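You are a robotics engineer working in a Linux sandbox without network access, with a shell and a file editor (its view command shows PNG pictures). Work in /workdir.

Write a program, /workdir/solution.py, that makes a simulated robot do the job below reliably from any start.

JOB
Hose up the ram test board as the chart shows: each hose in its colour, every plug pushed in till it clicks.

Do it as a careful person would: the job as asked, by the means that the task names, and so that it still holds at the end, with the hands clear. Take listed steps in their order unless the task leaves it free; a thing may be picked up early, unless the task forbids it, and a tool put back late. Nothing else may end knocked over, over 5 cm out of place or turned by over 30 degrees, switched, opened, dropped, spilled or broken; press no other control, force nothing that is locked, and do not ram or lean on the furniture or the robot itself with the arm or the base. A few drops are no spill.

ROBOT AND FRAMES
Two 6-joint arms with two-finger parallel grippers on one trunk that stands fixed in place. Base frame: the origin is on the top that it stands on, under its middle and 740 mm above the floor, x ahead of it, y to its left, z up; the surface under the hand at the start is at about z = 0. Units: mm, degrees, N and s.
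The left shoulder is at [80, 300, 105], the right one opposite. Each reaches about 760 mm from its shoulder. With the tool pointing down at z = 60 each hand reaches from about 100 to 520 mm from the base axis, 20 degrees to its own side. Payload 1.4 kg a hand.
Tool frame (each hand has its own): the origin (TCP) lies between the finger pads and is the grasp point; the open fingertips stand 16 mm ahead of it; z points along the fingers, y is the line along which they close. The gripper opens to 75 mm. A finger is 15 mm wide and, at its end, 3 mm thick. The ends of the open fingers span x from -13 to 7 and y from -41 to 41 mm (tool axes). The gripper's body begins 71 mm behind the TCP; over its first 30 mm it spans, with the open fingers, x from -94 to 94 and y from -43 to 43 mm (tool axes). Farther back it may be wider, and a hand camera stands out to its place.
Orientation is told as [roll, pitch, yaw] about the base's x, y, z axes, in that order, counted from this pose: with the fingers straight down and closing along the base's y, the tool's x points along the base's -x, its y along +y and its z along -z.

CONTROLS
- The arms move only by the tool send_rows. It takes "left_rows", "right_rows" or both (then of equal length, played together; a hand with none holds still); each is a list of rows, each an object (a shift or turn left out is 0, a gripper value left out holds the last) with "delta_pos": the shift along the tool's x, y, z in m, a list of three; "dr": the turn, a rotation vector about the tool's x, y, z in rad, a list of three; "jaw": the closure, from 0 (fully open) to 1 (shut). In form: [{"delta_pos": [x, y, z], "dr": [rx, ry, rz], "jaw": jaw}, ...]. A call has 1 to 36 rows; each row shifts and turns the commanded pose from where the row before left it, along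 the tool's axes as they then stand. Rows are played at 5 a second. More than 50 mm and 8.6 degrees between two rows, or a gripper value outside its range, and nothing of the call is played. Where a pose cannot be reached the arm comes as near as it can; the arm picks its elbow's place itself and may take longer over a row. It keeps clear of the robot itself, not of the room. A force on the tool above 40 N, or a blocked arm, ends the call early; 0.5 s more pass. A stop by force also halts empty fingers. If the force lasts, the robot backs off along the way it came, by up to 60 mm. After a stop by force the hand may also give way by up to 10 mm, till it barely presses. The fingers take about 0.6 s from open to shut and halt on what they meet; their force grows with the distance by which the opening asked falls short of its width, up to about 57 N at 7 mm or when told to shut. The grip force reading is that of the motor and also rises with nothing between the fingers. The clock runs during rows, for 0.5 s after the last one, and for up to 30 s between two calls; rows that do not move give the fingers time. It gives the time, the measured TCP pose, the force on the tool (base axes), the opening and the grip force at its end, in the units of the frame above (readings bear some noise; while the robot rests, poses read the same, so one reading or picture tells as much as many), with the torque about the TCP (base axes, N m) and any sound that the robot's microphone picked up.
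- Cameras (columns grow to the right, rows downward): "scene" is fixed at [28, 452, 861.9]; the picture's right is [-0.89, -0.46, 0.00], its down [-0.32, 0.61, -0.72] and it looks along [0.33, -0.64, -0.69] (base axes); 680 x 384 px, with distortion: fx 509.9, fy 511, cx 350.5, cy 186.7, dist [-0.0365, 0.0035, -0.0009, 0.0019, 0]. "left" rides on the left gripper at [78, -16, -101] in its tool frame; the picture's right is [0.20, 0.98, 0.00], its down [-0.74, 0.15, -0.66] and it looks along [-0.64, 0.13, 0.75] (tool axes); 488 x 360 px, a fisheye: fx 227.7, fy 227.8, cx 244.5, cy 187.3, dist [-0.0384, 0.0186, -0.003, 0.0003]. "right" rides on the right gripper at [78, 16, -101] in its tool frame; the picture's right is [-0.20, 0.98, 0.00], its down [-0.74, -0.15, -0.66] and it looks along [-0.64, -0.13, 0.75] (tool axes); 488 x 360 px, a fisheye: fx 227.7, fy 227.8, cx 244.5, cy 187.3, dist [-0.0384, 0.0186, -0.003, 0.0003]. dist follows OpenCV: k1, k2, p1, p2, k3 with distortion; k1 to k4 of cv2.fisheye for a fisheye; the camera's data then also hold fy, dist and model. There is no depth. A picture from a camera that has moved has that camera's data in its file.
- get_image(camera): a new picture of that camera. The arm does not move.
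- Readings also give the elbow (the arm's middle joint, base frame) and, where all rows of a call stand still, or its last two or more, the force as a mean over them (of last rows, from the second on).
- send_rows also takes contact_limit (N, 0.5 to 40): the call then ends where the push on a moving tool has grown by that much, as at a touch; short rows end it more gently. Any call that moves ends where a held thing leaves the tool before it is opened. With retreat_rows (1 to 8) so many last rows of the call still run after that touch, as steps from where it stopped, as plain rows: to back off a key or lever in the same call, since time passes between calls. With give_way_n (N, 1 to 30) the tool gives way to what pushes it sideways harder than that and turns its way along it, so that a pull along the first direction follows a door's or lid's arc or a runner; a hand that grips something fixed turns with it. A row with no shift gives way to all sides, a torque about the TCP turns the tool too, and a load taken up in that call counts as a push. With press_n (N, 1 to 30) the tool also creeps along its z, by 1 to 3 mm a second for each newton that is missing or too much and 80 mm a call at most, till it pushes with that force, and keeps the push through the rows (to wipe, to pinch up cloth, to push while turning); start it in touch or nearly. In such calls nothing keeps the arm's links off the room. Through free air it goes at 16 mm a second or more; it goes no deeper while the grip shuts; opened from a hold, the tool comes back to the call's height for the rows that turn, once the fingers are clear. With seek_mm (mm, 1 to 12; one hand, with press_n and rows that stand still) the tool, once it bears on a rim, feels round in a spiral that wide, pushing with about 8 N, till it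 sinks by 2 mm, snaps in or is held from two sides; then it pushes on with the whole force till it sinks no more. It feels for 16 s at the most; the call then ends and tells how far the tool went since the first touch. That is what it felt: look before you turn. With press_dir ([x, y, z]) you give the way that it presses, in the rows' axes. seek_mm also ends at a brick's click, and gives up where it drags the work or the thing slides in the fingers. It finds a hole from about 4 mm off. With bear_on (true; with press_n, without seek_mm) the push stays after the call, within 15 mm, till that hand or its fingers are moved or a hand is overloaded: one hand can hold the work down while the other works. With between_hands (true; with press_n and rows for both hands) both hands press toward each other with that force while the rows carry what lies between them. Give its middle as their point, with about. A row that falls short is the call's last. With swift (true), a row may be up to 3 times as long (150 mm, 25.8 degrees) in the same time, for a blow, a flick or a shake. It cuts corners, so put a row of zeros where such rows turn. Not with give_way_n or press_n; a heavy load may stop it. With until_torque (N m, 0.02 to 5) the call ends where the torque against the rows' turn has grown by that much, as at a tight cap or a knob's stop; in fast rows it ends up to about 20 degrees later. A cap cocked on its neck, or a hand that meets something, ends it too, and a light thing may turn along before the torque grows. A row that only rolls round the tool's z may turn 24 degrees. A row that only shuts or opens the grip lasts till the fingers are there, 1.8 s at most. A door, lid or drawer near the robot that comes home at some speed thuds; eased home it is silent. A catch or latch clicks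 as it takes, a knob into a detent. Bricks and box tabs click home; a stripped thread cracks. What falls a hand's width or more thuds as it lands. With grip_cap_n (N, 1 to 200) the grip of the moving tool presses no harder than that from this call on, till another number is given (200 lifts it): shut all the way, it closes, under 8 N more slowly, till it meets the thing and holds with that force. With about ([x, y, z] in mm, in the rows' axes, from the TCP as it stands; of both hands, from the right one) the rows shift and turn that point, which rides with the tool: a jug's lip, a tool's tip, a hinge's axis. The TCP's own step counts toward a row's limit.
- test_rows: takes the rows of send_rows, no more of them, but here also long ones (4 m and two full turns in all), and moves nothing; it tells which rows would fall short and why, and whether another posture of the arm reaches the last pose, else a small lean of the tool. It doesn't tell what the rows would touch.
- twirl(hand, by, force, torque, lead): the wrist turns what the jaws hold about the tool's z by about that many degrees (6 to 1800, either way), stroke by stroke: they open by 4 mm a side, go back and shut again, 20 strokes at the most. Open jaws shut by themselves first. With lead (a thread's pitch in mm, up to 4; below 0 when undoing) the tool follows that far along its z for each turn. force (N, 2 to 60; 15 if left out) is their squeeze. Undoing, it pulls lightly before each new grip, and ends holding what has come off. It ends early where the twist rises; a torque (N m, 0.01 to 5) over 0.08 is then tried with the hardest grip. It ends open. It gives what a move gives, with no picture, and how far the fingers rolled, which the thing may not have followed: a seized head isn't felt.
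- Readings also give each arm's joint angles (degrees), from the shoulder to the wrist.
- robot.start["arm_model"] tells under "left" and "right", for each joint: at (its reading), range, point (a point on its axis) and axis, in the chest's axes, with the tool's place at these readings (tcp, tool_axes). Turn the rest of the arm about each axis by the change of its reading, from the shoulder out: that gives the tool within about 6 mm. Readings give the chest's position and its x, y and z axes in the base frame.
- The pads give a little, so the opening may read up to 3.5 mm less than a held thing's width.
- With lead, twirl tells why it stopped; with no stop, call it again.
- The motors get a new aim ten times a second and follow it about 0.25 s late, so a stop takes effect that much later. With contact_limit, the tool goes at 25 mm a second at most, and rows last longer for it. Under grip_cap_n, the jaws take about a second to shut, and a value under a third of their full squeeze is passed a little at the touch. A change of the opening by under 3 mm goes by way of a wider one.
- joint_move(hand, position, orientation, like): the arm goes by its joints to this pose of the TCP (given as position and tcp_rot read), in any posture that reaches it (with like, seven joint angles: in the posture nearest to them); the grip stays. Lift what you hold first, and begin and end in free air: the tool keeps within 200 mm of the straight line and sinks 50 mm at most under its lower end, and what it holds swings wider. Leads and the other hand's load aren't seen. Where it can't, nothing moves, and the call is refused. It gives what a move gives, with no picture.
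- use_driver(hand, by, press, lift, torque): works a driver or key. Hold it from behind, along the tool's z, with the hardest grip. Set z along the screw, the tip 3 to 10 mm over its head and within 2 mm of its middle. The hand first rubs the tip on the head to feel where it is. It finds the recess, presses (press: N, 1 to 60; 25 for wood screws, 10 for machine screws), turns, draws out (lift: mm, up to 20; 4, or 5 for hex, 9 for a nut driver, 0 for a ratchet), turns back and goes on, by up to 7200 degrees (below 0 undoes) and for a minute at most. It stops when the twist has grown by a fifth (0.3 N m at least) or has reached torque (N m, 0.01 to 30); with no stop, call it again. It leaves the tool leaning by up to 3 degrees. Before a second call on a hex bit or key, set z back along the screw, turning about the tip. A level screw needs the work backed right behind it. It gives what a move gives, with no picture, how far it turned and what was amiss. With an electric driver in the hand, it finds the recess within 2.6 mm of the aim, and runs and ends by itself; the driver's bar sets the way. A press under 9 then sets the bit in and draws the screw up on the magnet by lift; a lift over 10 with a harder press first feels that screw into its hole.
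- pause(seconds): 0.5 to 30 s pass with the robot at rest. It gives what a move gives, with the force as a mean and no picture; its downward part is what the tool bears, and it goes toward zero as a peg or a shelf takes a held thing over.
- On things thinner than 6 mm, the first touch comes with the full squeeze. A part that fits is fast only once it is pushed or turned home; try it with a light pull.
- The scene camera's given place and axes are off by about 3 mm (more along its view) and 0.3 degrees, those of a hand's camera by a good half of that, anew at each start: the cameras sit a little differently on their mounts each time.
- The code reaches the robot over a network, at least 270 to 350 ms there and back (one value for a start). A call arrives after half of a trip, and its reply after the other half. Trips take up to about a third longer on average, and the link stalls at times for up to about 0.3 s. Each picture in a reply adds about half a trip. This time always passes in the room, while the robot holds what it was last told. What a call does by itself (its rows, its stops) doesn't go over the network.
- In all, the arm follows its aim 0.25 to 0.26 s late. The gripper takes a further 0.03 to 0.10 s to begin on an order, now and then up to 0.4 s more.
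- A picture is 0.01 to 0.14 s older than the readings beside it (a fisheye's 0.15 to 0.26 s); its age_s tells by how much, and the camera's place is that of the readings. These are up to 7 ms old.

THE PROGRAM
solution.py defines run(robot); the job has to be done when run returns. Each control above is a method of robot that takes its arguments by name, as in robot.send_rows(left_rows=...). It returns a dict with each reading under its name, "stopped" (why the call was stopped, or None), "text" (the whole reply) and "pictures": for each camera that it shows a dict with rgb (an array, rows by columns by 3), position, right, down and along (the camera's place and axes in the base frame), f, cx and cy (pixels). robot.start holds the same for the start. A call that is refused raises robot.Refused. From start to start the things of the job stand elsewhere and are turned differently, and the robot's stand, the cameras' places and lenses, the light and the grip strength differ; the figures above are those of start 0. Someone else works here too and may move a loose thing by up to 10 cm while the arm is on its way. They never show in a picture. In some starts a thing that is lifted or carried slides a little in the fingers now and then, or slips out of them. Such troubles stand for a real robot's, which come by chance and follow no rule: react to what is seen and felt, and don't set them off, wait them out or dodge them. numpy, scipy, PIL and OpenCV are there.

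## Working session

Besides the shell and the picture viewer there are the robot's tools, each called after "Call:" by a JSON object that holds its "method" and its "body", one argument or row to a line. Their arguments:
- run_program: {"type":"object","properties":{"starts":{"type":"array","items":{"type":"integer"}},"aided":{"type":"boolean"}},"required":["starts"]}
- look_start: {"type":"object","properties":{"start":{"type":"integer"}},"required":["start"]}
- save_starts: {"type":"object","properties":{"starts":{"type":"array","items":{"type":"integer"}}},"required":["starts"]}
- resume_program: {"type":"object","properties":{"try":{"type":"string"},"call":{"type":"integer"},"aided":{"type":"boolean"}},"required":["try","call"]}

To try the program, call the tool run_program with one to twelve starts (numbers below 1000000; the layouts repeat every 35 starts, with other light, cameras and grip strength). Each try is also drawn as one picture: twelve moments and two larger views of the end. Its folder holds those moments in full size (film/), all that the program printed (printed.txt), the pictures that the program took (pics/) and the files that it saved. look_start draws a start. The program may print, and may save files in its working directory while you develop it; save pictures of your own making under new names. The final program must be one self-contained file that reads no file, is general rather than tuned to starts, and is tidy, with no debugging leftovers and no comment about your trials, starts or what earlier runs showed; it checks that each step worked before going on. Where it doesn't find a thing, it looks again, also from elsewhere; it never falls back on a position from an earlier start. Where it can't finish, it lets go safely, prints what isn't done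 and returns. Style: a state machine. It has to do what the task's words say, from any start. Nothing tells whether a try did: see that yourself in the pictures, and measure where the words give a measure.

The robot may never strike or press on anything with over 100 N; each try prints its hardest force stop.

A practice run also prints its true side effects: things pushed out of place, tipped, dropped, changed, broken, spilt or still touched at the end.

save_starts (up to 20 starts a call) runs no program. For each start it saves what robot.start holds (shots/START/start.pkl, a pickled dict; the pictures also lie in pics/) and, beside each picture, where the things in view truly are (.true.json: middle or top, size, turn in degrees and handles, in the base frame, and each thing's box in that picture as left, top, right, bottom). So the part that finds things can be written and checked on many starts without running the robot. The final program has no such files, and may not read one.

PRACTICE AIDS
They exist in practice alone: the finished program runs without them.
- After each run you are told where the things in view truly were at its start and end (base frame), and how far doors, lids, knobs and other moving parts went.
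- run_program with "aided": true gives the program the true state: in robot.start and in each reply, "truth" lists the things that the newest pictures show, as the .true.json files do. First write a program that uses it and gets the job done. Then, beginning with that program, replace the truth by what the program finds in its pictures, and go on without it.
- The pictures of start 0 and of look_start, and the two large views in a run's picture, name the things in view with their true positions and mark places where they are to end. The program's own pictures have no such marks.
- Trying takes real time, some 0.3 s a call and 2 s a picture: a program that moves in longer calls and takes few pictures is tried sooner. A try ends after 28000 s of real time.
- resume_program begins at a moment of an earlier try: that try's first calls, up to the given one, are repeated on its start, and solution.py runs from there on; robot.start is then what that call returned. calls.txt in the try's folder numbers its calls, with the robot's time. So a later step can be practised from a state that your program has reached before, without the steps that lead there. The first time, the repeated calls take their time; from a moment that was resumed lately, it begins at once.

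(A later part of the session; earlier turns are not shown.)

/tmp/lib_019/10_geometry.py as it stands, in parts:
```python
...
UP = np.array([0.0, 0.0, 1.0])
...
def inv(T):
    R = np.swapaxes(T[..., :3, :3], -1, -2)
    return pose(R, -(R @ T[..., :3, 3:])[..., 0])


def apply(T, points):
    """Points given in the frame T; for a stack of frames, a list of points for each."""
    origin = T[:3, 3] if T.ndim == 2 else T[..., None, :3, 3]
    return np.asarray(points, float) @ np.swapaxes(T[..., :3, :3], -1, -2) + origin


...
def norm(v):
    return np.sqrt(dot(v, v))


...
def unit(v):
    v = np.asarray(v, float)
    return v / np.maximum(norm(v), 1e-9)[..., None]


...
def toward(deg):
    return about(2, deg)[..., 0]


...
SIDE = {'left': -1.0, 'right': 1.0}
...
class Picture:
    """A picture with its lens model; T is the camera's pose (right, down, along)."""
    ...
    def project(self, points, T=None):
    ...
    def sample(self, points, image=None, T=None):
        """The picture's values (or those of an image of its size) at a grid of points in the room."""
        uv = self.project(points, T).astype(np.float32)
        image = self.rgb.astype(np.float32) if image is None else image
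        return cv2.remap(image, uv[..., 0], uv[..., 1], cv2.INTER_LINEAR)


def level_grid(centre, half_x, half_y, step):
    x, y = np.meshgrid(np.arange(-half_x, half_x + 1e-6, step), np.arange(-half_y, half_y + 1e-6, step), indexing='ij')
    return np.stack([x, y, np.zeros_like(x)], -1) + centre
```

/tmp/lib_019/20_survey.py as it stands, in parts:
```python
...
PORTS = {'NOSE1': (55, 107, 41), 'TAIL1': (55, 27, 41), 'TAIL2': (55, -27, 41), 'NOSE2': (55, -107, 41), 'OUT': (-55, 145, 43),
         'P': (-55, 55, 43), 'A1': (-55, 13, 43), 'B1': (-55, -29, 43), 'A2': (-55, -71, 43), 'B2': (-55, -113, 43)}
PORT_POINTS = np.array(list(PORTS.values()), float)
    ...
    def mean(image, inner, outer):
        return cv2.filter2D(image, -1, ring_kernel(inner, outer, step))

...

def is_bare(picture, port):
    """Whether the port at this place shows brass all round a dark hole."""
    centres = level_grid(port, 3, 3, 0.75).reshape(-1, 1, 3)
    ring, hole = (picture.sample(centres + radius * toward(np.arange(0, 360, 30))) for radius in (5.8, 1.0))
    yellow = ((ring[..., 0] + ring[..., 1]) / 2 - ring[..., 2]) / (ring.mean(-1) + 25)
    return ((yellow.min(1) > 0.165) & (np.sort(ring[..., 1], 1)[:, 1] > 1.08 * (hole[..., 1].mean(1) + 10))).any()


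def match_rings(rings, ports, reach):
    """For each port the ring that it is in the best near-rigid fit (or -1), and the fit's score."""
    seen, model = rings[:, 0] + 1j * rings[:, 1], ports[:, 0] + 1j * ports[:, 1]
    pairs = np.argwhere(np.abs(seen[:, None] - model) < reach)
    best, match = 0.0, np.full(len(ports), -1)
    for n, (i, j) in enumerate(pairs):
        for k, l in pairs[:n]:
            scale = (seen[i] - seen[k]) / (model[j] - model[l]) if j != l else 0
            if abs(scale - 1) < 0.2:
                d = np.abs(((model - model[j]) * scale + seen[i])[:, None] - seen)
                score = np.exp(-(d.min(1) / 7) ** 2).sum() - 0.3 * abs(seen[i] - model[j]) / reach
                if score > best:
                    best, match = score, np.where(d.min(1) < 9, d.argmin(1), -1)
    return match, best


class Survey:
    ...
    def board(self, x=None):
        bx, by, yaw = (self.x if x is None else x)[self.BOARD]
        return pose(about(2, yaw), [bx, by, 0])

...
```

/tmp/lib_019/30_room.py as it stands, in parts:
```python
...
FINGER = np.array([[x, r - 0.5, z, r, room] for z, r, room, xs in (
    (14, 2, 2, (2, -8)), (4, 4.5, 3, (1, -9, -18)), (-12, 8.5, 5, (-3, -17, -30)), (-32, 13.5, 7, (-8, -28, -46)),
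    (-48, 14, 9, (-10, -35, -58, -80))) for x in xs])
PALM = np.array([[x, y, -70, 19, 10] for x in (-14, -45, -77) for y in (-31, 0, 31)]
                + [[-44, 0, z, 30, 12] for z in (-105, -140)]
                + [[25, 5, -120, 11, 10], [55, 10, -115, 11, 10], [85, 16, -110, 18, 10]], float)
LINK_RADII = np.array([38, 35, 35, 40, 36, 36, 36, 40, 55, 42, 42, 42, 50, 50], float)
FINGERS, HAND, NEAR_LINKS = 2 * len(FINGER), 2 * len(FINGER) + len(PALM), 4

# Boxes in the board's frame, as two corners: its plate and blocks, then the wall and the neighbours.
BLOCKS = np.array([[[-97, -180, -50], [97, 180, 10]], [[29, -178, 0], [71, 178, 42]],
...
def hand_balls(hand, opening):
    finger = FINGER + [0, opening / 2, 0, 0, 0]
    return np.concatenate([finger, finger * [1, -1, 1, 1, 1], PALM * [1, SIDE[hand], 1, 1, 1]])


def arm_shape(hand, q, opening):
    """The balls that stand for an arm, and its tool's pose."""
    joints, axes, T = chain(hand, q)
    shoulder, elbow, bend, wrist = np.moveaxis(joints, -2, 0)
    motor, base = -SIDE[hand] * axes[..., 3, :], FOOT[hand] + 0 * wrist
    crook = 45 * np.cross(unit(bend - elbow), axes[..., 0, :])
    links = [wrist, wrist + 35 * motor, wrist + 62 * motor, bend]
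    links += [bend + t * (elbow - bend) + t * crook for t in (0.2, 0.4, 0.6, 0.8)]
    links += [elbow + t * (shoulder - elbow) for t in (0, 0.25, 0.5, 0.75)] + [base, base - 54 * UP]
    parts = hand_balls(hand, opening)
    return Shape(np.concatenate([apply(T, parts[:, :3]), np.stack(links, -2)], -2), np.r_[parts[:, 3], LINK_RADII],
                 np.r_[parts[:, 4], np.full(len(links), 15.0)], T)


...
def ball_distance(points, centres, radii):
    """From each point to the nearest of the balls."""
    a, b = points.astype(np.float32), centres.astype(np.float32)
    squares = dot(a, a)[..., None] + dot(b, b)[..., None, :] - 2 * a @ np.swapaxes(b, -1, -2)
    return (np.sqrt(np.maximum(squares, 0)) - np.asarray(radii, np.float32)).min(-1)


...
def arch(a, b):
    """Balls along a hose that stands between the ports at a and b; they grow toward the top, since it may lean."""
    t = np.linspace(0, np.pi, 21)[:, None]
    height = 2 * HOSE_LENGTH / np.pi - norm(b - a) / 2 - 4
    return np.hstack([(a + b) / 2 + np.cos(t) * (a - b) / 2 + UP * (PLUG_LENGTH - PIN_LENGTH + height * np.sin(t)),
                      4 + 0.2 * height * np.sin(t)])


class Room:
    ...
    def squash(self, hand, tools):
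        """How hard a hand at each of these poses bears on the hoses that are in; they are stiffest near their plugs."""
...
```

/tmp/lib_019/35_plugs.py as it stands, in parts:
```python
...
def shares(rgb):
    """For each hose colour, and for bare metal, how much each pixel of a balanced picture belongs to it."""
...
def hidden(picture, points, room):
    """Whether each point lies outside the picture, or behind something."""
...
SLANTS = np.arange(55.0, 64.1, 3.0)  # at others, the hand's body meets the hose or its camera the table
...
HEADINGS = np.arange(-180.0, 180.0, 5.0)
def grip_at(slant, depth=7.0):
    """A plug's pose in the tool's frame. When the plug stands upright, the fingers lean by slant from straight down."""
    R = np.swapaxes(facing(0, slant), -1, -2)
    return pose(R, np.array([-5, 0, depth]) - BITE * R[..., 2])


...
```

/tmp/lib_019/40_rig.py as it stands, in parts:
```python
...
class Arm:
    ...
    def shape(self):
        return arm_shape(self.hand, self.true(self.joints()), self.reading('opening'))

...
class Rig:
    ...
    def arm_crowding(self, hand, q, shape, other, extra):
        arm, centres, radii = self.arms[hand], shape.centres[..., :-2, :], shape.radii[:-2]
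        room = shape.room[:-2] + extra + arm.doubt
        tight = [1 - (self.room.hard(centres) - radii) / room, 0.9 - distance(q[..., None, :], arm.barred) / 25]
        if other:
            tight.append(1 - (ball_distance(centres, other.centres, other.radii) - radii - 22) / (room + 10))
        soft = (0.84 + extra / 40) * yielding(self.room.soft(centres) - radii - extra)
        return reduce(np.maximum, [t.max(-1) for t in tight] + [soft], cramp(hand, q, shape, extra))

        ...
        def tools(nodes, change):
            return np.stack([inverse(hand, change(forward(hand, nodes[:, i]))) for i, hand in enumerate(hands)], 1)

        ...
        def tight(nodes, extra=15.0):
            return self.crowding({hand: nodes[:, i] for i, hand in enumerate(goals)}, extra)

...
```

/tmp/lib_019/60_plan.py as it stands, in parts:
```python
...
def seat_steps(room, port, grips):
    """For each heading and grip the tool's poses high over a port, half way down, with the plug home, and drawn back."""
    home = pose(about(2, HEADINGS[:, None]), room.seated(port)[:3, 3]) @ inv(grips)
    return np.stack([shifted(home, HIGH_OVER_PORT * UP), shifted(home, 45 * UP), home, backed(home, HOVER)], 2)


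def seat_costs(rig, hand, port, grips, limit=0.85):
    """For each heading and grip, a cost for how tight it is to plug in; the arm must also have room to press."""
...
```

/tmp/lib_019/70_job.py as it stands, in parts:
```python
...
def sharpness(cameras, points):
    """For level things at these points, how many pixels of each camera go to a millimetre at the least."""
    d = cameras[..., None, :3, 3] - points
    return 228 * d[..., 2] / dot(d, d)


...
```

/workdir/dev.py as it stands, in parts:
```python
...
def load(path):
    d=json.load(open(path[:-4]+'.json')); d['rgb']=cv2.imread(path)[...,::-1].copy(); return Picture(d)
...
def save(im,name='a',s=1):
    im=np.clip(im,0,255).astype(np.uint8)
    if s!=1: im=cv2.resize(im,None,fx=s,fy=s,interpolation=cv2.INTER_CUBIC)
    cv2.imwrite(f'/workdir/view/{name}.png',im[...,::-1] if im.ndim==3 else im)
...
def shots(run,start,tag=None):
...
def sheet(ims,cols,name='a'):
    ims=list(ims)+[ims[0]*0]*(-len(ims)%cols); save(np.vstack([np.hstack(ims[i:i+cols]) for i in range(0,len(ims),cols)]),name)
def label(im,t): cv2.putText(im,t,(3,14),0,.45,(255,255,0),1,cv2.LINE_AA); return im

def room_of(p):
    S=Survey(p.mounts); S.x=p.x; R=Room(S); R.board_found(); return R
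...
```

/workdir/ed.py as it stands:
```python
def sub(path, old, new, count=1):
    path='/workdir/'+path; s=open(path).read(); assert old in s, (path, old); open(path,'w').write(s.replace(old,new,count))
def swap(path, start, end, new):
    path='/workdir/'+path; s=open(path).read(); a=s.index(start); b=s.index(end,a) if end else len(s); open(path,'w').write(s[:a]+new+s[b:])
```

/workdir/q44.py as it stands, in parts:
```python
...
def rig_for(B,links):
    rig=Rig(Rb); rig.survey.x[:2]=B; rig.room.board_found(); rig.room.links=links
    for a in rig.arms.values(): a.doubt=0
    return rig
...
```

```bash
cd /workdir && cat > q53.py <<'E'
from q44 import *
def table(B,links,ports):
    rig=rig_for(B,links); print(B,links)
    for port in ports:
        for hand in SIDE:
            c=seat_costs(rig,hand,port,grip_at(SLANTS)); st=seat_steps(rig.room,port,grip_at(SLANTS)); sq=rig.room.squash(hand,st[:,:,2])
            ok=np.flatnonzero(c.min(1)<50)
            print('  ',hand,port,' '.join(f'{HEADINGS[i]:.0f}/{SLANTS[c[i].argmin()]:.0f}:{c[i].min():.1f}({sq[i,c[i].argmin()]:.1f})' for i in ok[::(2 if len(ok)>12 else 1)]))
for B in [(230,-120),(228,-166)]:
    table(B,[],['TAIL2','A2','NOSE2','B2'])
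    table(B,[('TAIL2','A2')],['NOSE2','B2'])
    table(B,[('NOSE2','B2')],['TAIL2','A2'])
E
python3 q53.py; grep -n -B12 -A8 -i "pop" runs/018_start98/log.txt | cut -c1-200 | head -60
```

```text
(230, -120) []
   left TAIL2 -120/55:6.8(0.0) -115/55:0.0(0.0) -110/55:2.0(0.0) -80/55:5.8(0.0) -75/55:0.0(0.0) -70/55:0.0(0.0) -65/55:0.0(0.0) -60/55:4.6(0.0)
   right TAIL2 75/55:0.7(0.0) 80/55:5.8(0.0)
   left A2 -125/55:6.7(0.0) -115/55:0.0(0.0) -80/55:5.8(0.0) -70/55:0.0(0.0) -60/55:5.7(0.0) -40/55:0.0(0.0) -30/55:0.0(0.0) -20/55:2.8(0.0)
   right A2 
   left NOSE2 -120/55:7.4(0.0) -115/58:0.0(0.0) -110/55:2.0(0.0) -80/55:5.8(0.0) -75/55:0.0(0.0) -70/55:1.8(0.0) -65/55:6.4(0.0)
   right NOSE2 60/64:4.6(0.0) 65/55:0.1(0.0) 70/55:0.2(0.0) 75/55:0.5(0.0) 80/55:6.6(0.0)
   left B2 -125/55:6.7(0.0) -115/55:0.2(0.0) -80/55:5.8(0.0) -70/55:0.0(0.0) -60/55:0.0(0.0) -50/64:0.5(0.0) -40/58:4.0(0.0)
   right B2 
(230, -120) [('TAIL2', 'A2')]
   left NOSE2 -120/55:12.4(1.0) -115/55:9.8(1.1) -110/55:8.9(0.8) -80/55:14.4(1.7) -75/55:13.8(1.7) -70/55:14.1(1.7) -65/55:16.1(1.9)
   right NOSE2 60/64:4.6(0.0) 65/58:0.4(0.0) 70/58:0.6(0.0) 75/55:0.8(0.0) 80/55:6.6(0.0)
   left B2 -80/55:14.4(1.7) -75/55:15.8(2.2) -40/55:14.2(1.7)
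   right B2 
(230, -120) [('NOSE2', 'B2')]
   left TAIL2 -120/55:6.8(0.0) -115/55:0.0(0.0) -110/55:2.0(0.0) -80/55:5.8(0.0) -75/55:0.0(0.0) -70/55:0.0(0.0) -65/55:0.0(0.0) -60/55:4.6(0.0)
   right TAIL2 75/55:14.0(1.7) 80/55:14.4(1.7)
   left A2 -125/55:6.7(0.0) -115/61:2.0(0.0) -80/55:5.8(0.0) -70/61:0.9(0.0) -60/55:5.7(0.0) -40/58:1.4(0.0) -30/58:1.7(0.0) -20/55:2.8(0.0)
   right A2 
(228, -166) []
   left TAIL2 -120/55:6.8(0.0) -115/55:0.0(0.0) -110/55:2.0(0.0) -80/55:5.8(0.0) -75/55:0.0(0.0) -70/55:0.0(0.0) -65/55:0.0(0.0) -60/55:4.6(0.0)
   right TAIL2 70/61:0.2(0.0) 75/55:0.0(0.0) 80/55:6.0(0.0)
   left A2 -125/55:6.7(0.0) -120/55:0.0(0.0) -115/55:0.0(0.0) -110/55:2.0(0.0) -80/55:5.8(0.0) -75/55:0.0(0.0) -70/55:0.0(0.0) -65/55:0.0(0.0) -60/58:0.0(0.0) -55/64:0.1(0.0) -50/55:1.9(0.0) -45/55:2.7(0.0)
   right A2 
   left NOSE2 -115/61:1.4(0.0) -110/58:6.7(0.0) -80/55:5.8(0.0) -75/55:0.0(0.0) -70/55:1.8(0.0) -65/55:6.4(0.0)
   right NOSE2 50/64:3.9(0.0) 55/55:0.3(0.0) 60/55:0.4(0.0) 65/55:4.2(0.0)
   left B2 -125/55:7.1(0.0) -120/55:0.0(0.0) -115/55:0.2(0.0) -110/55:2.0(0.0) -80/55:5.8(0.0) -75/55:1.2(0.0) -70/58:2.9(0.0) -65/58:4.5(0.0) -60/61:6.5(0.0)
   right B2 
(228, -166) [('TAIL2', 'A2')]
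   left NOSE2 -115/61:14.1(1.8) -110/58:12.8(1.2) -80/55:14.4(1.7) -75/55:13.8(1.7) -70/55:14.1(1.7) -65/55:16.1(1.9)
   right NOSE2 50/64:3.9(0.0) 55/58:1.0(0.0) 60/55:1.1(0.0) 65/55:4.2(0.0)
   left B2 -80/55:14.4(1.7) -75/55:15.8(2.2)
   right B2 
(228, -166) [('NOSE2', 'B2')]
   left TAIL2 -120/55:6.8(0.0) -115/55:0.0(0.0) -110/55:2.0(0.0) -80/55:5.8(0.0) -75/55:0.0(0.0) -70/55:0.0(0.0) -65/55:0.0(0.0) -60/55:4.6(0.0)
   right TAIL2 70/55:14.6(1.9) 75/55:14.0(1.7) 80/55:14.6(1.7)
   left A2 -125/55:6.7(0.0) -120/61:2.2(0.0) -115/61:2.0(0.0) -110/55:2.5(0.0) -80/55:5.8(0.0) -75/64:1.0(0.0) -70/61:0.9(0.0) -65/58:1.0(0.0) -60/58:1.0(0.0) -55/58:1.1(0.0) -50/55:1.9(0.0) -45/55:2.7(0.0)
   right A2 
38-[106 413]   held [167.1 -33.7 342.1] x_z -0.55 rise 20 drift [ 9.8 32.9  4.9]
39-[106 413]   approach cost 0.3 clear 7 bulge 13 slant 61 tight 0.00
40-[108 420]   exact [-0.5 -0.7  0.6] 1.2 [0.84, 0.89, 0.8, 0.8]
41-[111 430]   take right op 14.3 hd 90 slant 61 at [-6.2  0.   8.5] tipz 97.8 crowd 0.71
42-[111 430]   twist 38 holder at [167.1 -33.5 342.5] rise 20 hd 57
43-[111 430] STATE plug_first ('blue', 'TAIL2', 'A2') ['left', 'right'] 
44-[111 430]   wait at [132.   65.6  63.1] axis [0.1 0.1 1. ] tension 0.00 hard 8@0 soft -38@39 right [ -8. -17. 144.  39.  30. -75.] tcp [ 288. -207.   61.] slack 28; left [ 81.   9. 110.  36. 153.  
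45-[119 460]   PORT TAIL2 right hd 75 slant 61 hover [1.  0.  7.7] lean [-1.   0.2] op 13.5  truth [0.1 1.2 3.3] z 73.0 tilt 1 | hard 12@43 soft -46@39 right [ -8. -18. 142.  44.  30. -76.] tcp [ 287.
46-[120 469]    felt 9 [ 0.1 -2.5 -1.3] lean [-0.8  0.9] op 13.3 
47-[122 474]    push 14 [ 0.3 -0.  -6.1] lean [-0.3  0.2] op 13.1  truth [-0.4  1.   4.1] z 60.0 tilt 1
48-[123 482]    push 18 [  0.2  -0.2 -10. ] lean [-0.1  0.1] op 13.1 snap
49-[125 487] STATE plug_second ('blue', 'TAIL2', 'A2') ['left'] TAIL2
50:[126 493]    call send_rows  {'heard': 'pop'}
51-[133 514]   PORT A2 left hd -66 slant 61 hover [ 0.3 -1.4  7.7] lean [0.3 0.2] op 13.0  truth [-3.7 -2.9  1.3] z 73.0 tilt 3 | left [ 82.  25. 105. -10. 104.   8.] tcp [ 179. -232.   81.] slack 70;
52-[134 522]    felt 9 [ 2.9 -0.2 -3.4] lean [-0.2  0.1] op 13.0 
53-[135 527]    push 14 [  2.7  -0.4 -10.3] lean [0.4 0.2] op 13.0 snap
54-[137 531] STATE check ('blue', 'TAIL1', 'A1') [] 
55-[139 538]    port NOSE2 BARE
56-[141 542]    port A1 free but not seen so
57-[144 552]    port NOSE2 BARE
58-[146 559]    port NOSE2 BARE
59-[146 559]   SETBACK check the orange hose has come out line [1756] []
60-[146 559] STATE unplug ('orange', 'NOSE2', 'B2') [] B2
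61-[146 559] PLAN ['NOSE1', 'OUT', 'NOSE2', 'TAIL1'] ['right NOSE1 hd 10 c 2.7', 'left B1 hd -35 c 2.2']
62-[147 566]   inspect left [ 181.3 -283.    56. ] hd 0
63-[151 585]   found [ 180.4 -283.    54.8] off [-0.8  0.  -1.2] hd -6 tilt 3 scores [0.96, 0.86] truth orang [-0.4 -1.   1.2] tilt 2 yaw 158.0
64-[151 585]   approach cost 21.9 clear -11 bulge 34 slant 55 tight 0.73
65-[153 596]   exact [-0.8  0.4  0.2] 2.3 [0.94, 0.86, 0.92, 0.92]
66-[158 613]   take left op 14.8 hd -81 slant 54 at [-7.8  0.   8.7] tipz 46.9 crowd 0.66
67:[159 617]    call send_rows  {'heard': 'pop, pop'}
68:[160 621]    call send_rows  {'left hand out of reach, approached as far as the arm can': 'row 10 (row 10: the arm would meet the other arm; short by 6.0 mm and 1.0 degrees)', 'heard': 'pop'}
69-[160 621]    CUT left [ 84.  19.  65.  39.  94. -21.] tcp [ 147. -218.  274.] slack 45; crowd 0.90 hose 0.46 cramp -2.96 path [[77.0, 33.0, 68.0, 24.0, 85.0, -0.0], [84.0, 20.0, 65.0, 38.0, 95.0, -
70-[160 621]   SETBACK unplug a move was cut short line [1730, 1511, 1087, 1963, 968] ['hoist', 'travel', 'play', 'play']
71-[160 621] STATE hand_over ('orange', 'NOSE1', 'B1') ['left'] 
72-[161 621]    REFUSED joint_move it found no way there; nothing moved
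73-[161 621]    sync left [0. 0. 0. 0. 0. 0.] 0.0
74-[165 650]   inspect right [229.9  85.1  98. ] hd 0
75-[169 666]   found [173.9  38.7 140.1] off [-56.  -46.4  42.1] hd 49 tilt 36 scores [0.89, 0.9] truth orang [-1.9  0.3  0.9] tilt 30 yaw 48.0
76-[169 666]   held [163.7 -43.4 348.1] x_z -0.15 rise 7 drift [-80.3  27.8  46.6]
```

```bash
cd /workdir && cat > q54.py <<'E'
from dev import *
import re
rows=[]
for d in sorted(glob.glob('/workdir/runs/01[89]_start*')):
    run=int(os.path.basename(d)[:3]); s=int(d.split('start')[-1])
    for p in shots(run,s):
        if p.tag not in('check','calibrate','plug_first','plug_second'): continue
        R=room_of(p); ports=apply(R.survey.board(),PORT_POINTS)
        if p.tag=='calibrate' and p.n%3: continue
        shown=(sharpness(p.T,ports)>0.5)&~hidden(p,ports+40*UP,R)
        plugs=[t for t in p.truth if t['name'].endswith('hose plug')]
        for name,port,ok in zip(PORTS,ports,shown):
            if not ok: continue
            near=[t for t in plugs if norm(np.array(t['centre'])-port-13*UP)<9]
            centres = level_grid(port, 3, 3, 0.75).reshape(-1, 1, 3)
            pts=centres+5.8*toward(np.arange(0,360,30))
            ring=p.sample(pts); hole=p.sample(centres+toward(np.arange(0,360,30)))
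            yellow = ((ring[..., 0] + ring[..., 1]) / 2 - ring[..., 2]) / (ring.mean(-1) + 25)
            okc=((yellow.min(1) > 0.165) & (np.sort(ring[..., 1], 1)[:, 1] > 1.08 * (hole[..., 1].mean(1) + 10)))
            orange=p.sample(pts,p.shares['orange']).mean(1)
            rows.append((run,s,p.n,p.tag,name,near[0]['name'][:4] if near else '',bool(okc.any()),float(orange[okc].min()) if okc.any() else -1))
pickle.dump(rows,open('/tmp/bare.pkl','wb'))
for tag in('check','calibrate','plug_first','plug_second'):
    for seated in (True,False):
        r=[x for x in rows if x[3]==tag and bool(x[5])==seated]
        if r: print(tag,'seated' if seated else 'no plug known',len(r),'bare',sum(x[6] for x in r),'orange pct',np.percentile([x[7] for x in r if x[6]] or [0],[0,50,90,99,100]))
print([x for x in rows if x[5] and x[6]]); print([x for x in rows if x[3]=='check' and not x[5]][:40])
E
python3 q54.py
```

```text
Traceback (most recent call last):
  File "/workdir/q54.py", line 6, in <module>
    for p in shots(run,s):
             ~~~~~^^^^^^^
  File "/workdir/dev.py", line 20, in shots
    f=by[n]
      ~~^^^
KeyError: 211
```

```bash
cd /workdir && python3 - <<'E'
from ed import *
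sub('dev.py',"        f=by[n]\n","        if n not in by: continue\n        f=by[n]\n")
E
python3 q54.py; for d in runs/01[89]_start*; do echo $d $(grep -c get_image $d/calls.txt) $(ls $d/pics/*.png | wc -l); done | head -30
```

```text
check seated 387 bare 1 orange pct [0.58 0.58 0.58 0.58 0.58]
check no plug known 11 bare 10 orange pct [0. 0. 0. 0. 0.]
calibrate no plug known 1057 bare 953 orange pct [0. 0. 0. 0. 0.]
plug_first seated 6 bare 0 orange pct [0. 0. 0. 0. 0.]
plug_first no plug known 104 bare 41 orange pct [0. 0. 0. 0. 0.]
plug_second seated 7 bare 0 orange pct [0. 0. 0. 0. 0.]
plug_second no plug known 50 bare 13 orange pct [0. 0. 0. 0. 0.]
[(19, 53, 346, 'check', 'NOSE2', 'oran', True, 0.5816333889961243)]
[(18, 98, 139, 'check', 'NOSE2', '', True, 0.0), (18, 98, 139, 'check', 'OUT', '', True, 0.0), (18, 98, 139, 'check', 'P', '', True, 0.0), (18, 98, 139, 'check', 'A1', '', True, 0.0), (18, 98, 139, 'check', 'B1', '', True, 0.0), (18, 98, 141, 'check', 'NOSE1', '', True, 0.0), (18, 98, 141, 'check', 'TAIL1', '', True, 0.0), (18, 98, 141, 'check', 'A1', '', False, -1), (18, 98, 141, 'check', 'B1', '', True, 0.0), (18, 98, 144, 'check', 'NOSE2', '', True, 0.0), (18, 98, 146, 'check', 'NOSE2', '', True, 0.0)]
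runs/018_start70 94 97
runs/018_start72 86 89
runs/018_start74 95 98
runs/018_start75 107 110
runs/018_start76 85 88
runs/018_start77 109 112
runs/018_start78 82 85
runs/018_start79 90 93
runs/018_start83 121 124
runs/018_start86 157 160
runs/018_start98 118 121
runs/018_start99 106 109
runs/019_start112 161 164
runs/019_start134 139 142
runs/019_start16 112 115
runs/019_start39 82 85
runs/019_start48 100 103
runs/019_start53 132 135
runs/019_start61 81 84
runs/019_start62 96 99
runs/019_start65 92 95
runs/019_start67 85 88
runs/019_start69 121 124
runs/019_start98 165 168
```

```bash
cd /workdir && python3 - <<'E'
from ed import *
swap('lib/20_survey.py','def is_bare','def match_rings','''def is_bare(picture, port):
    """Whether the port at this place shows brass all round a dark hole."""
    centres, circle = level_grid(port, 3, 3, 0.75).reshape(-1, 1, 3), toward(np.arange(0, 360, 30))
    ring, hole = picture.sample(centres + 5.8 * circle), picture.sample(centres + circle)
    yellow = ((ring[..., 0] + ring[..., 1]) / 2 - ring[..., 2]) / (ring.mean(-1) + 25)
    brass = (yellow.min(1) > 0.165) & (picture.sample(centres + 5.8 * circle, picture.shares['orange']).mean(1) < 0.15)
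    return (brass & (np.sort(ring[..., 1], 1)[:, 1] > 1.08 * (hole[..., 1].mean(1) + 10))).any()


''')
sub('lib/30_room.py',"LINK_RADII = np.array([38, 35, 35, 40, 36, 36, 36, 40, 55, 42, 42, 42, 50, 50], float)","LINK_RADII = np.array([38, 35, 35, 40, 36, 36, 36, 40, 42, 55, 42, 42, 42, 50, 50], float)")
sub('lib/30_room.py',"crook = 45 *","crook = 60 *")
sub('lib/30_room.py',"for t in (0.2, 0.4, 0.6, 0.8)]","for t in (0.2, 0.4, 0.6, 0.8, 1.0)]")
E
cat q51.py q52.py; grep -n -i -E "leant|lean" runs/019_start134/*.txt runs/019_start61/*.txt | grep -v "lean \[" | head
```

```text
from dev import *
best=[]
for s in (61,134,69,53):
    for p in shots(19,s):
        o=0 if p.hand=='right' else 1; c,r=p.arms[o]; e=c[HAND+8]
        d=apply(inv(p.T),e); uv=p.project(e)
        if d[2]>0.55*norm(d) and 20<uv[1]<230 and 150<norm(d)<520: best.append((norm(d),s,p))
best.sort(key=lambda b:b[0]); print(len(best)); ims=[]
for _,s,p in best[:int(sys.argv[1])*9:int(sys.argv[1])]:
    im=p.rgb.copy(); im=(255*(im/255.)**.7).astype(np.uint8); o=0 if p.hand=='right' else 1; c,r=p.arms[o]
    for cc,rr in zip(c[HAND:],r[HAND:]):
        w=unit(cc-p.T[:3,3]); a=unit(np.cross(w,UP)); b=np.cross(w,a); t=np.radians(np.arange(0,360,15))[:,None]
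        if apply(inv(p.T),cc)[2]>0: cv2.polylines(im,[p.project(cc+rr*(np.cos(t)*a+np.sin(t)*b)).round().astype(np.int32)],True,(0,255,0),1)
    ims.append(label(im,f'{s}:{p.n}'))
sheet(ims,3)
from q50 import *
job=snap(19,134,454); rig=job.rig; rig.dangling='left'; rig.drift=None; print(job.survey.board()[:2,3])
goal=job.arms['right'].true(np.array([-18., -25., 123.,  45.,  91.,   2.])); o=job.arms['left'].shape()
for k in range(14):
    way=rig.route({'right':goal}); Q=np.concatenate([np.linspace(a['right'],b['right'],20) for a,b in zip(way,way[1:])]); sh=arm_shape('right',Q,45.)
    j,ax,T=chain('right',Q); corner=j[:,1]+60*np.cross(unit(j[:,2]-j[:,1]),ax[:,0])
    d=ball_distance(sh.centres,o.centres,o.radii)-sh.radii; h=job.room.hard(sh.centres[:,:-2])-sh.radii[:-2]
    rows=sum(len(timed({'right':np.array([a['right'],b['right']])})['right']) for a,b in zip(way,way[1:]))
    print(rows,[w['right'].round().astype(int).tolist() for w in way[1:-1]],'arm',d.min().round(),d.min(0).argmin()-HAND,'hard',h.min().round(),h.min(0).argmin()-HAND,'corner y',corner[:,1].min().round(),'x',corner[:,0].min().round(),'to arm',(ball_distance(corner,o.centres,o.radii).min()-42).round())
runs/019_start134/log.txt:201:[455 1819]    call send_rows  {'the right forearm leant on something, up to 43 N': ''}
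runs/019_start61/log.txt:108:[254 1065]    call send_rows  {'left hand out of reach, approached as far as the arm can': 'row 15 (row 15: the arm would meet the other arm; short by 6.0 mm and 1.0 degrees)', 'the left forearm leant on something, up to 4 N': ''}
```

```bash
cd /workdir && python3 - <<'E'
from ed import *
sub('lib/30_room.py',"crook = 60 *","crook = 45 *")
sub('lib/30_room.py',"for t in (0.2, 0.4, 0.6, 0.8, 1.0)]","for t in (0.2, 0.4, 0.6, 0.8)] + [elbow + 1.3 * crook]")
sub('lib/30_room.py',"40, 42, 55,","40, 44, 55,")
E
python3 q52.py 2>&1 | tail -16; sed -n 192,204p runs/019_start134/log.txt | cut -c1-220; sed -n 456,458p runs/019_start134/calls.txt | cut -c1-200; python3 q51.py 3
```

```text
[234.68 -19.78]
23 [[-28, -38, 133, 65, 107, 44]] arm 37.0 2 hard 51.0 -15 corner y -450.0 x -91.0 to arm 207.0
22 [[18, -42, 138, 73, 155, 78], [-8, -32, 123, 60, 105, 24]] arm 40.0 2 hard 58.0 -1 corner y -450.0 x -92.0 to arm 207.0
23 [[35, -64, 142, 39, 146, 31], [-19, -44, 103, 69, 98, -2]] arm 34.0 2 hard 58.0 -1 corner y -463.0 x -161.0 to arm 207.0
16 [[-7, -55, 122, 66, 109, 25]] arm 30.0 2 hard 58.0 -1 corner y -450.0 x -165.0 to arm 207.0
18 [[-5, -51, 140, 47, 102, 49]] arm 34.0 2 hard 57.0 -1 corner y -450.0 x -135.0 to arm 207.0
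25 [[61, -54, 137, 72, 152, 94], [-20, -57, 135, 38, 112, 6]] arm 35.0 2 hard 58.0 -1 corner y -489.0 x -162.0 to arm 207.0
19 [[-17, -64, 155, 14, 103, 9]] arm 43.0 2 hard 52.0 -1 corner y -450.0 x -158.0 to arm 207.0
24 [[66, -55, 144, 61, 159, 75], [11, -59, 132, 55, 107, 35], [4, -42, 122, 49, 114, 11]] arm 37.0 2 hard 58.0 -1 corner y -494.0 x -169.0 to arm 207.0
20 [[33, -66, 137, 43, 136, 36], [-11, -43, 128, 50, 107, 6]] arm 34.0 2 hard 58.0 -1 corner y -466.0 x -158.0 to arm 207.0
22 [[-37, -57, 130, 52, 96, 29]] arm 36.0 2 hard 48.0 -15 corner y -450.0 x -149.0 to arm 207.0
17 [[6, -54, 149, 28, 122, 18]] arm 33.0 2 hard 56.0 -1 corner y -450.0 x -138.0 to arm 207.0
22 [[34, -64, 151, 46, 151, 52], [-10, -43, 131, 24, 123, 11]] arm 51.0 2 hard 56.0 -1 corner y -459.0 x -142.0 to arm 207.0
21 [[-29, -57, 133, 64, 99, 36]] arm 43.0 2 hard 58.0 -1 corner y -450.0 x -150.0 to arm 207.0
24 [[47, -66, 156, 34, 155, 46], [-42, -44, 113, 54, 86, -6]] arm 52.0 2 hard 35.0 -15 corner y -475.0 x -157.0 to arm 207.0
[444 1766] STATE hand_over ('orange', 'NOSE1', 'B1') ['left'] 
[447 1785]   inspect right [ 307.1 -285.5   90.5] hd 0
[451 1796]   found [ 290.  -285.3  121.3] off [-17.1   0.2  30.9] hd -174 tilt 12 scores [0.75, 0.77] truth orang [-1.   1.3  0.7] tilt 14 yaw 121.0
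[451 1796]   held [ 274.3 -150.6  267.3] x_z -0.19 rise 74 drift [ -4.  -12.3  30.6]
[451 1796]   approach cost 4.8 clear 2 bulge 13 slant 61 tight 0.35
[454 1810]   exact [ 0.  0. -0.] 0.1 [0.75, 0.77, 0.15, 0.15]
[454 1810]   take right op 44.9 hd -23 
[454 1810]   SETBACK hand_over the orange plug has moved line [1621, 1940, 1488] ['take', 'take']
[454 1810] STATE hand_over ('orange', 'NOSE1', 'B1') ['left'] 
[455 1819]    call send_rows  {'the right forearm leant on something, up to 43 N': ''}
[457 1832]   inspect right [ 304.8 -278.5   72.2] hd 0
[461 1843]   found [ 347.3 -265.1   79.9] off [42.5 13.4  7.7] hd 135 tilt 15 scores [0.71, 0.85] truth orang [-0.3 -0.9  2.1] tilt 18 yaw 42.0
[461 1843]   held [ 413.3 -176.7  290.7] x_z -0.22 rise 32 drift [-39.2  26.2   9.5]
456 1824.4 s send_rows
457 1832.2 s pause
458 1836.2 s send_rows
13
```

View /workdir/view/a.png

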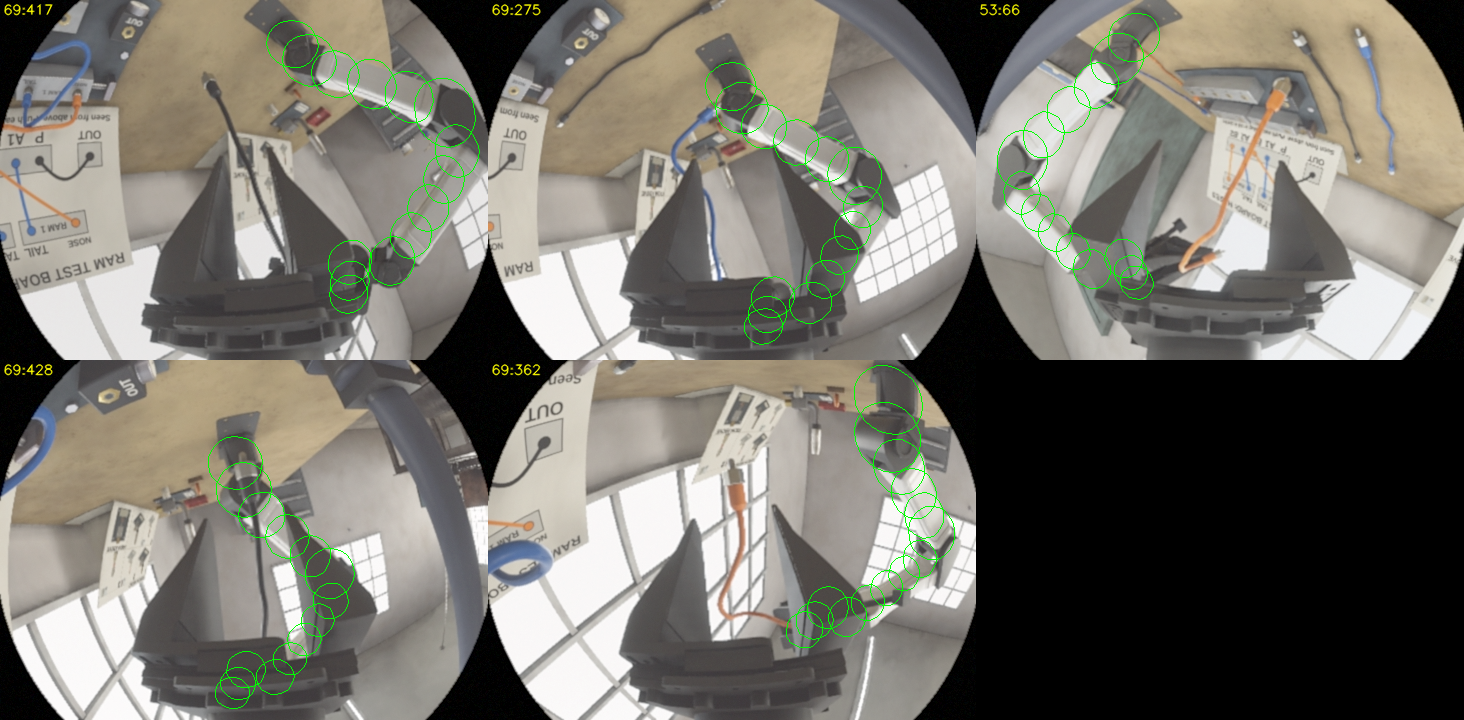

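```bash
cd /workdir && cat > q55.py <<'E'
from dev import *
ims=[]
def overlay(p,im,c,r,k=1):
    for cc,rr in zip(c[HAND:],r[HAND:]):
        w=unit(cc-p.T[:3,3]); a=unit(np.cross(w,UP)); b=np.cross(w,a); t=np.radians(np.arange(0,360,15))[:,None]
        if apply(inv(p.T),cc)[2]>0: cv2.polylines(im,[((p.project(cc+rr*(np.cos(t)*a+np.sin(t)*b))+.5)*k).round().astype(np.int32)],True,(0,255,0),1)
best=[]
for s in (61,134,69,53,112,98,16,62):
    for p in shots(19,s):
        o=0 if p.hand=='right' else 1; c,r=p.arms[o]; e=c[HAND+1]
        side=unit(np.cross(c[HAND+3]-c[HAND],c[HAND+2]-c[HAND])); d=apply(inv(p.T),e); uv=p.project(e)
        if d[2]>0.5*norm(d) and 15<uv[1]<250 and 150<norm(d)<620 and (uv[1]<140 or abs(uv[0]-244)>140): best.append((-abs(side@unit(e-p.T[:3,3]))+norm(d)/1000,s,p))
best.sort(key=lambda b:b[0]); print(len(best))
for _,s,p in best[:6]:
    im=(255*(p.rgb/255.)**.7).astype(np.uint8); o=0 if p.hand=='right' else 1; overlay(p,im,*p.arms[o]); ims.append(label(im,f'{s}:{p.n}'))
st=pickle.load(open('/workdir/shots/0/start.pkl','rb')); p=Picture(st['pictures']['scene']); im=cv2.resize(p.rgb,None,fx=2,fy=2,interpolation=cv2.INTER_CUBIC)
for h in SIDE:
    sh=arm_shape(h,np.delete(st[h+'_joint angles'],2),75.); overlay(p,im,sh.centres,sh.radii,2)
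save(im,'b')
if ims: sheet(ims,3)
E
python3 q55.py; ls runs/019_start134/film | head -20
```

```text
24
00_0s.png
01_56s.png
02_103s.png
03_192s.png
04_318s.png
05_451s.png
06_712s.png
07_939s.png
08_1165s.png
09_1440s.png
10_1696s.png
11_2014s.png
```

View /workdir/view/a.png

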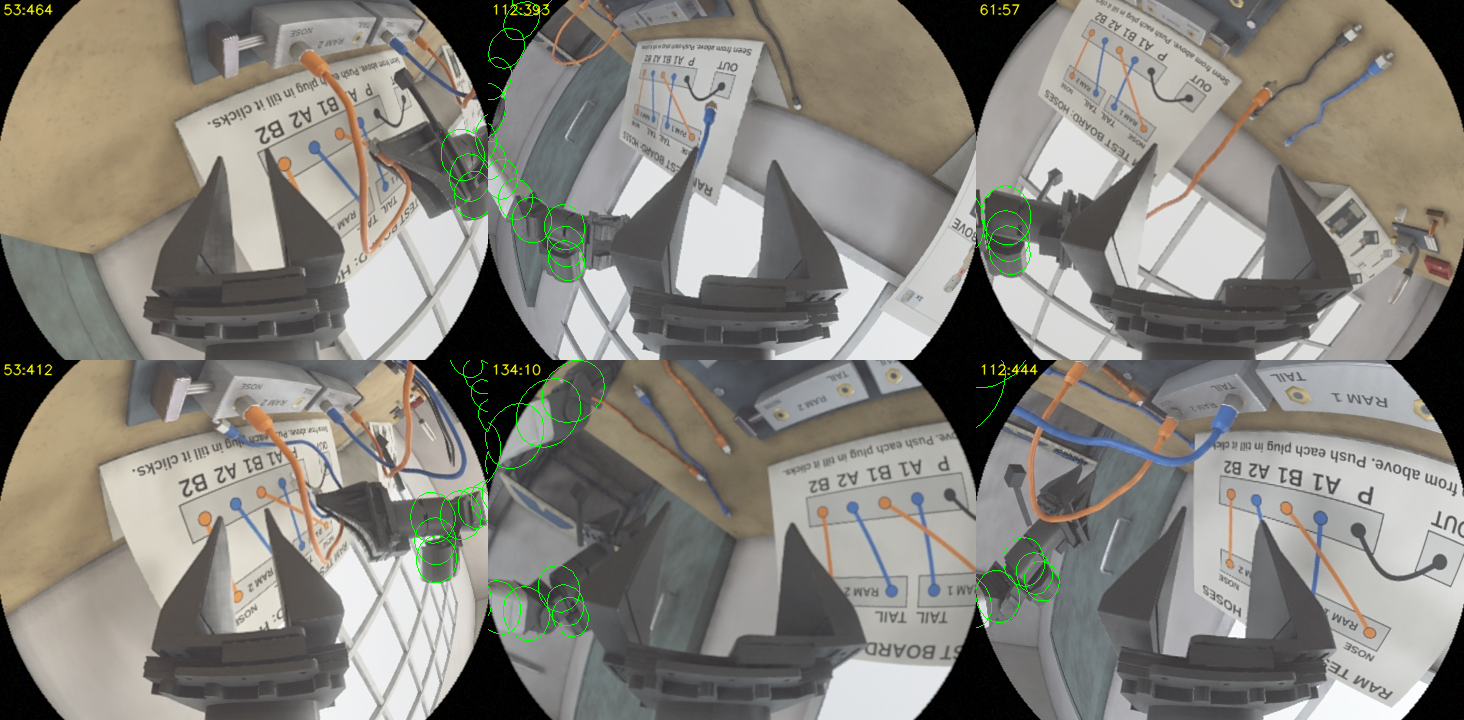

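View /workdir/view/b.png

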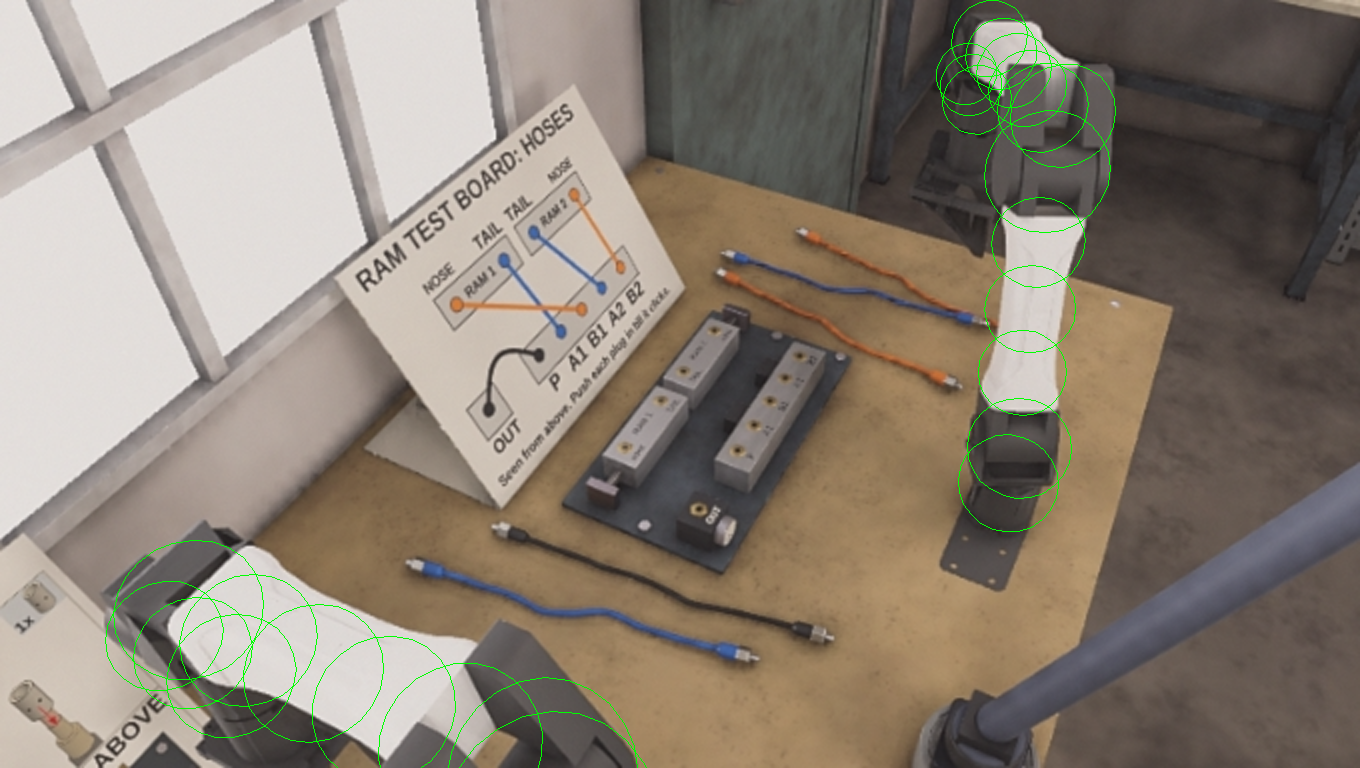

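```bash
cd /workdir && python3 - <<'E'
from ed import *
sub('lib/30_room.py',"""    crook = 45 * np.cross(unit(bend - elbow), axes[..., 0, :])
    links = [wrist, wrist + 35 * motor, wrist + 62 * motor, bend]
    links += [bend + t * (elbow - bend) + t * crook for t in (0.2, 0.4, 0.6, 0.8)] + [elbow + 1.3 * crook]
""","""    crook = np.cross(unit(bend - elbow), axes[..., 0, :])
    links = [wrist, wrist + 35 * motor, wrist + 62 * motor, bend]
    links += [bend + t * (elbow - bend) + s * crook for t, s in ((0.2, 9), (0.4, 18), (0.64, 40), (0.88, 50))]
""")
sub('lib/30_room.py',"LINK_RADII = np.array([38, 35, 35, 40, 36, 36, 36, 40, 44, 55, 42, 42, 42, 50, 50], float)","LINK_RADII = np.array([38, 35, 35, 40, 36, 36, 48, 52, 55, 42, 42, 42, 50, 50], float)")
sub('lib/30_room.py',"NEAR_LINKS = 2 * len(FINGER), 2 * len(FINGER) + len(PALM), 4\n","NEAR_LINKS = 2 * len(FINGER), 2 * len(FINGER) + len(PALM), 4\nKEEP_OFF = np.r_[np.full(HAND, 11.0), np.full(len(LINK_RADII), 20.0)]  # each ball's margin toward the other arm\n")
sub('lib/40_rig.py',"""            tight.append(1 - (ball_distance(centres, other.centres, other.radii) - radii - 22) / (room + 10))
""","""            apart = ball_distance(centres, other.centres, other.radii + KEEP_OFF) - radii - KEEP_OFF[:-2]
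            tight.append(1 - apart / (room + 10))
""")
E
cat > q56.py <<'E'
from q44 import *
def inside(room,hand,tools):
    balls,total=hand_balls(hand,15.),np.zeros(tools.shape[:-2])
    for link in room.links:
        points=arch(*map(room.survey.port,link))[:,:3]; inner=(points+points[::-1])/2*0.5+points*0.5
        inner=inner-0.3*(inner[:,2:]-75)*UP
        depth=np.maximum(8-ball_distance(apply(inv(tools),inner),balls[:,:3],balls[:,3]),0); total+=depth.mean(-1)
    return total
for B,links,hand,port,hd,sl,note in [((228,-166),[('NOSE2','B2')],'right','TAIL2',75,61,'popped'),((230,-120),[('NOSE2','B2')],'right','TAIL2',75,55,''),((230,-120),[('TAIL2','A2')],'left','B2',-75,58,'ok'),((230,-120),[('TAIL2','A2')],'left','B2',-80,55,''),
   ((284,-169),[('NOSE2','B2')],'right','TAIL2',-50,61,'ok'),((284,-169),[('NOSE2','B2')],'left','A2',-65,61,'ok'),((284,-169),[('NOSE2','B2'),('TAIL2','A2'),('TAIL1','A1')],'left','B1',-25,61,'ok'),((230,-120),[('NOSE2','B2'),('TAIL2','A2'),('TAIL1','A1'),('OUT','P')],'right','B1',5,61,'ok'),((228,-166),[('NOSE2','B2'),('TAIL2','A2'),('NOSE1','B1'),('OUT','P')],'right','TAIL1',75,61,'?')]:
    rig=rig_for(B,links); T=seat_steps(rig.room,port,grip_at(np.array([sl],float)))[list(HEADINGS).index(hd),0,2]
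    print(hand,port,hd,sl,note,'squash',rig.room.squash(hand,T).round(2),'inside',inside(rig.room,hand,T).round(2))
E
python3 q56.py
```

```text
right TAIL2 75 61 popped squash 2.24 inside 3.96
right TAIL2 75 55  squash 1.73 inside 1.99
left B2 -75 58 ok squash 2.61 inside 1.59
left B2 -80 55  squash 1.72 inside 2.5
right TAIL2 -50 61 ok squash 0.0 inside 0.0
left A2 -65 61 ok squash 0.0 inside 0.0
left B1 -25 61 ok squash 0.22 inside 0.0
right B1 5 61 ok squash 0.0 inside 0.0
right TAIL1 75 61 ? squash 2.97 inside 5.12
```

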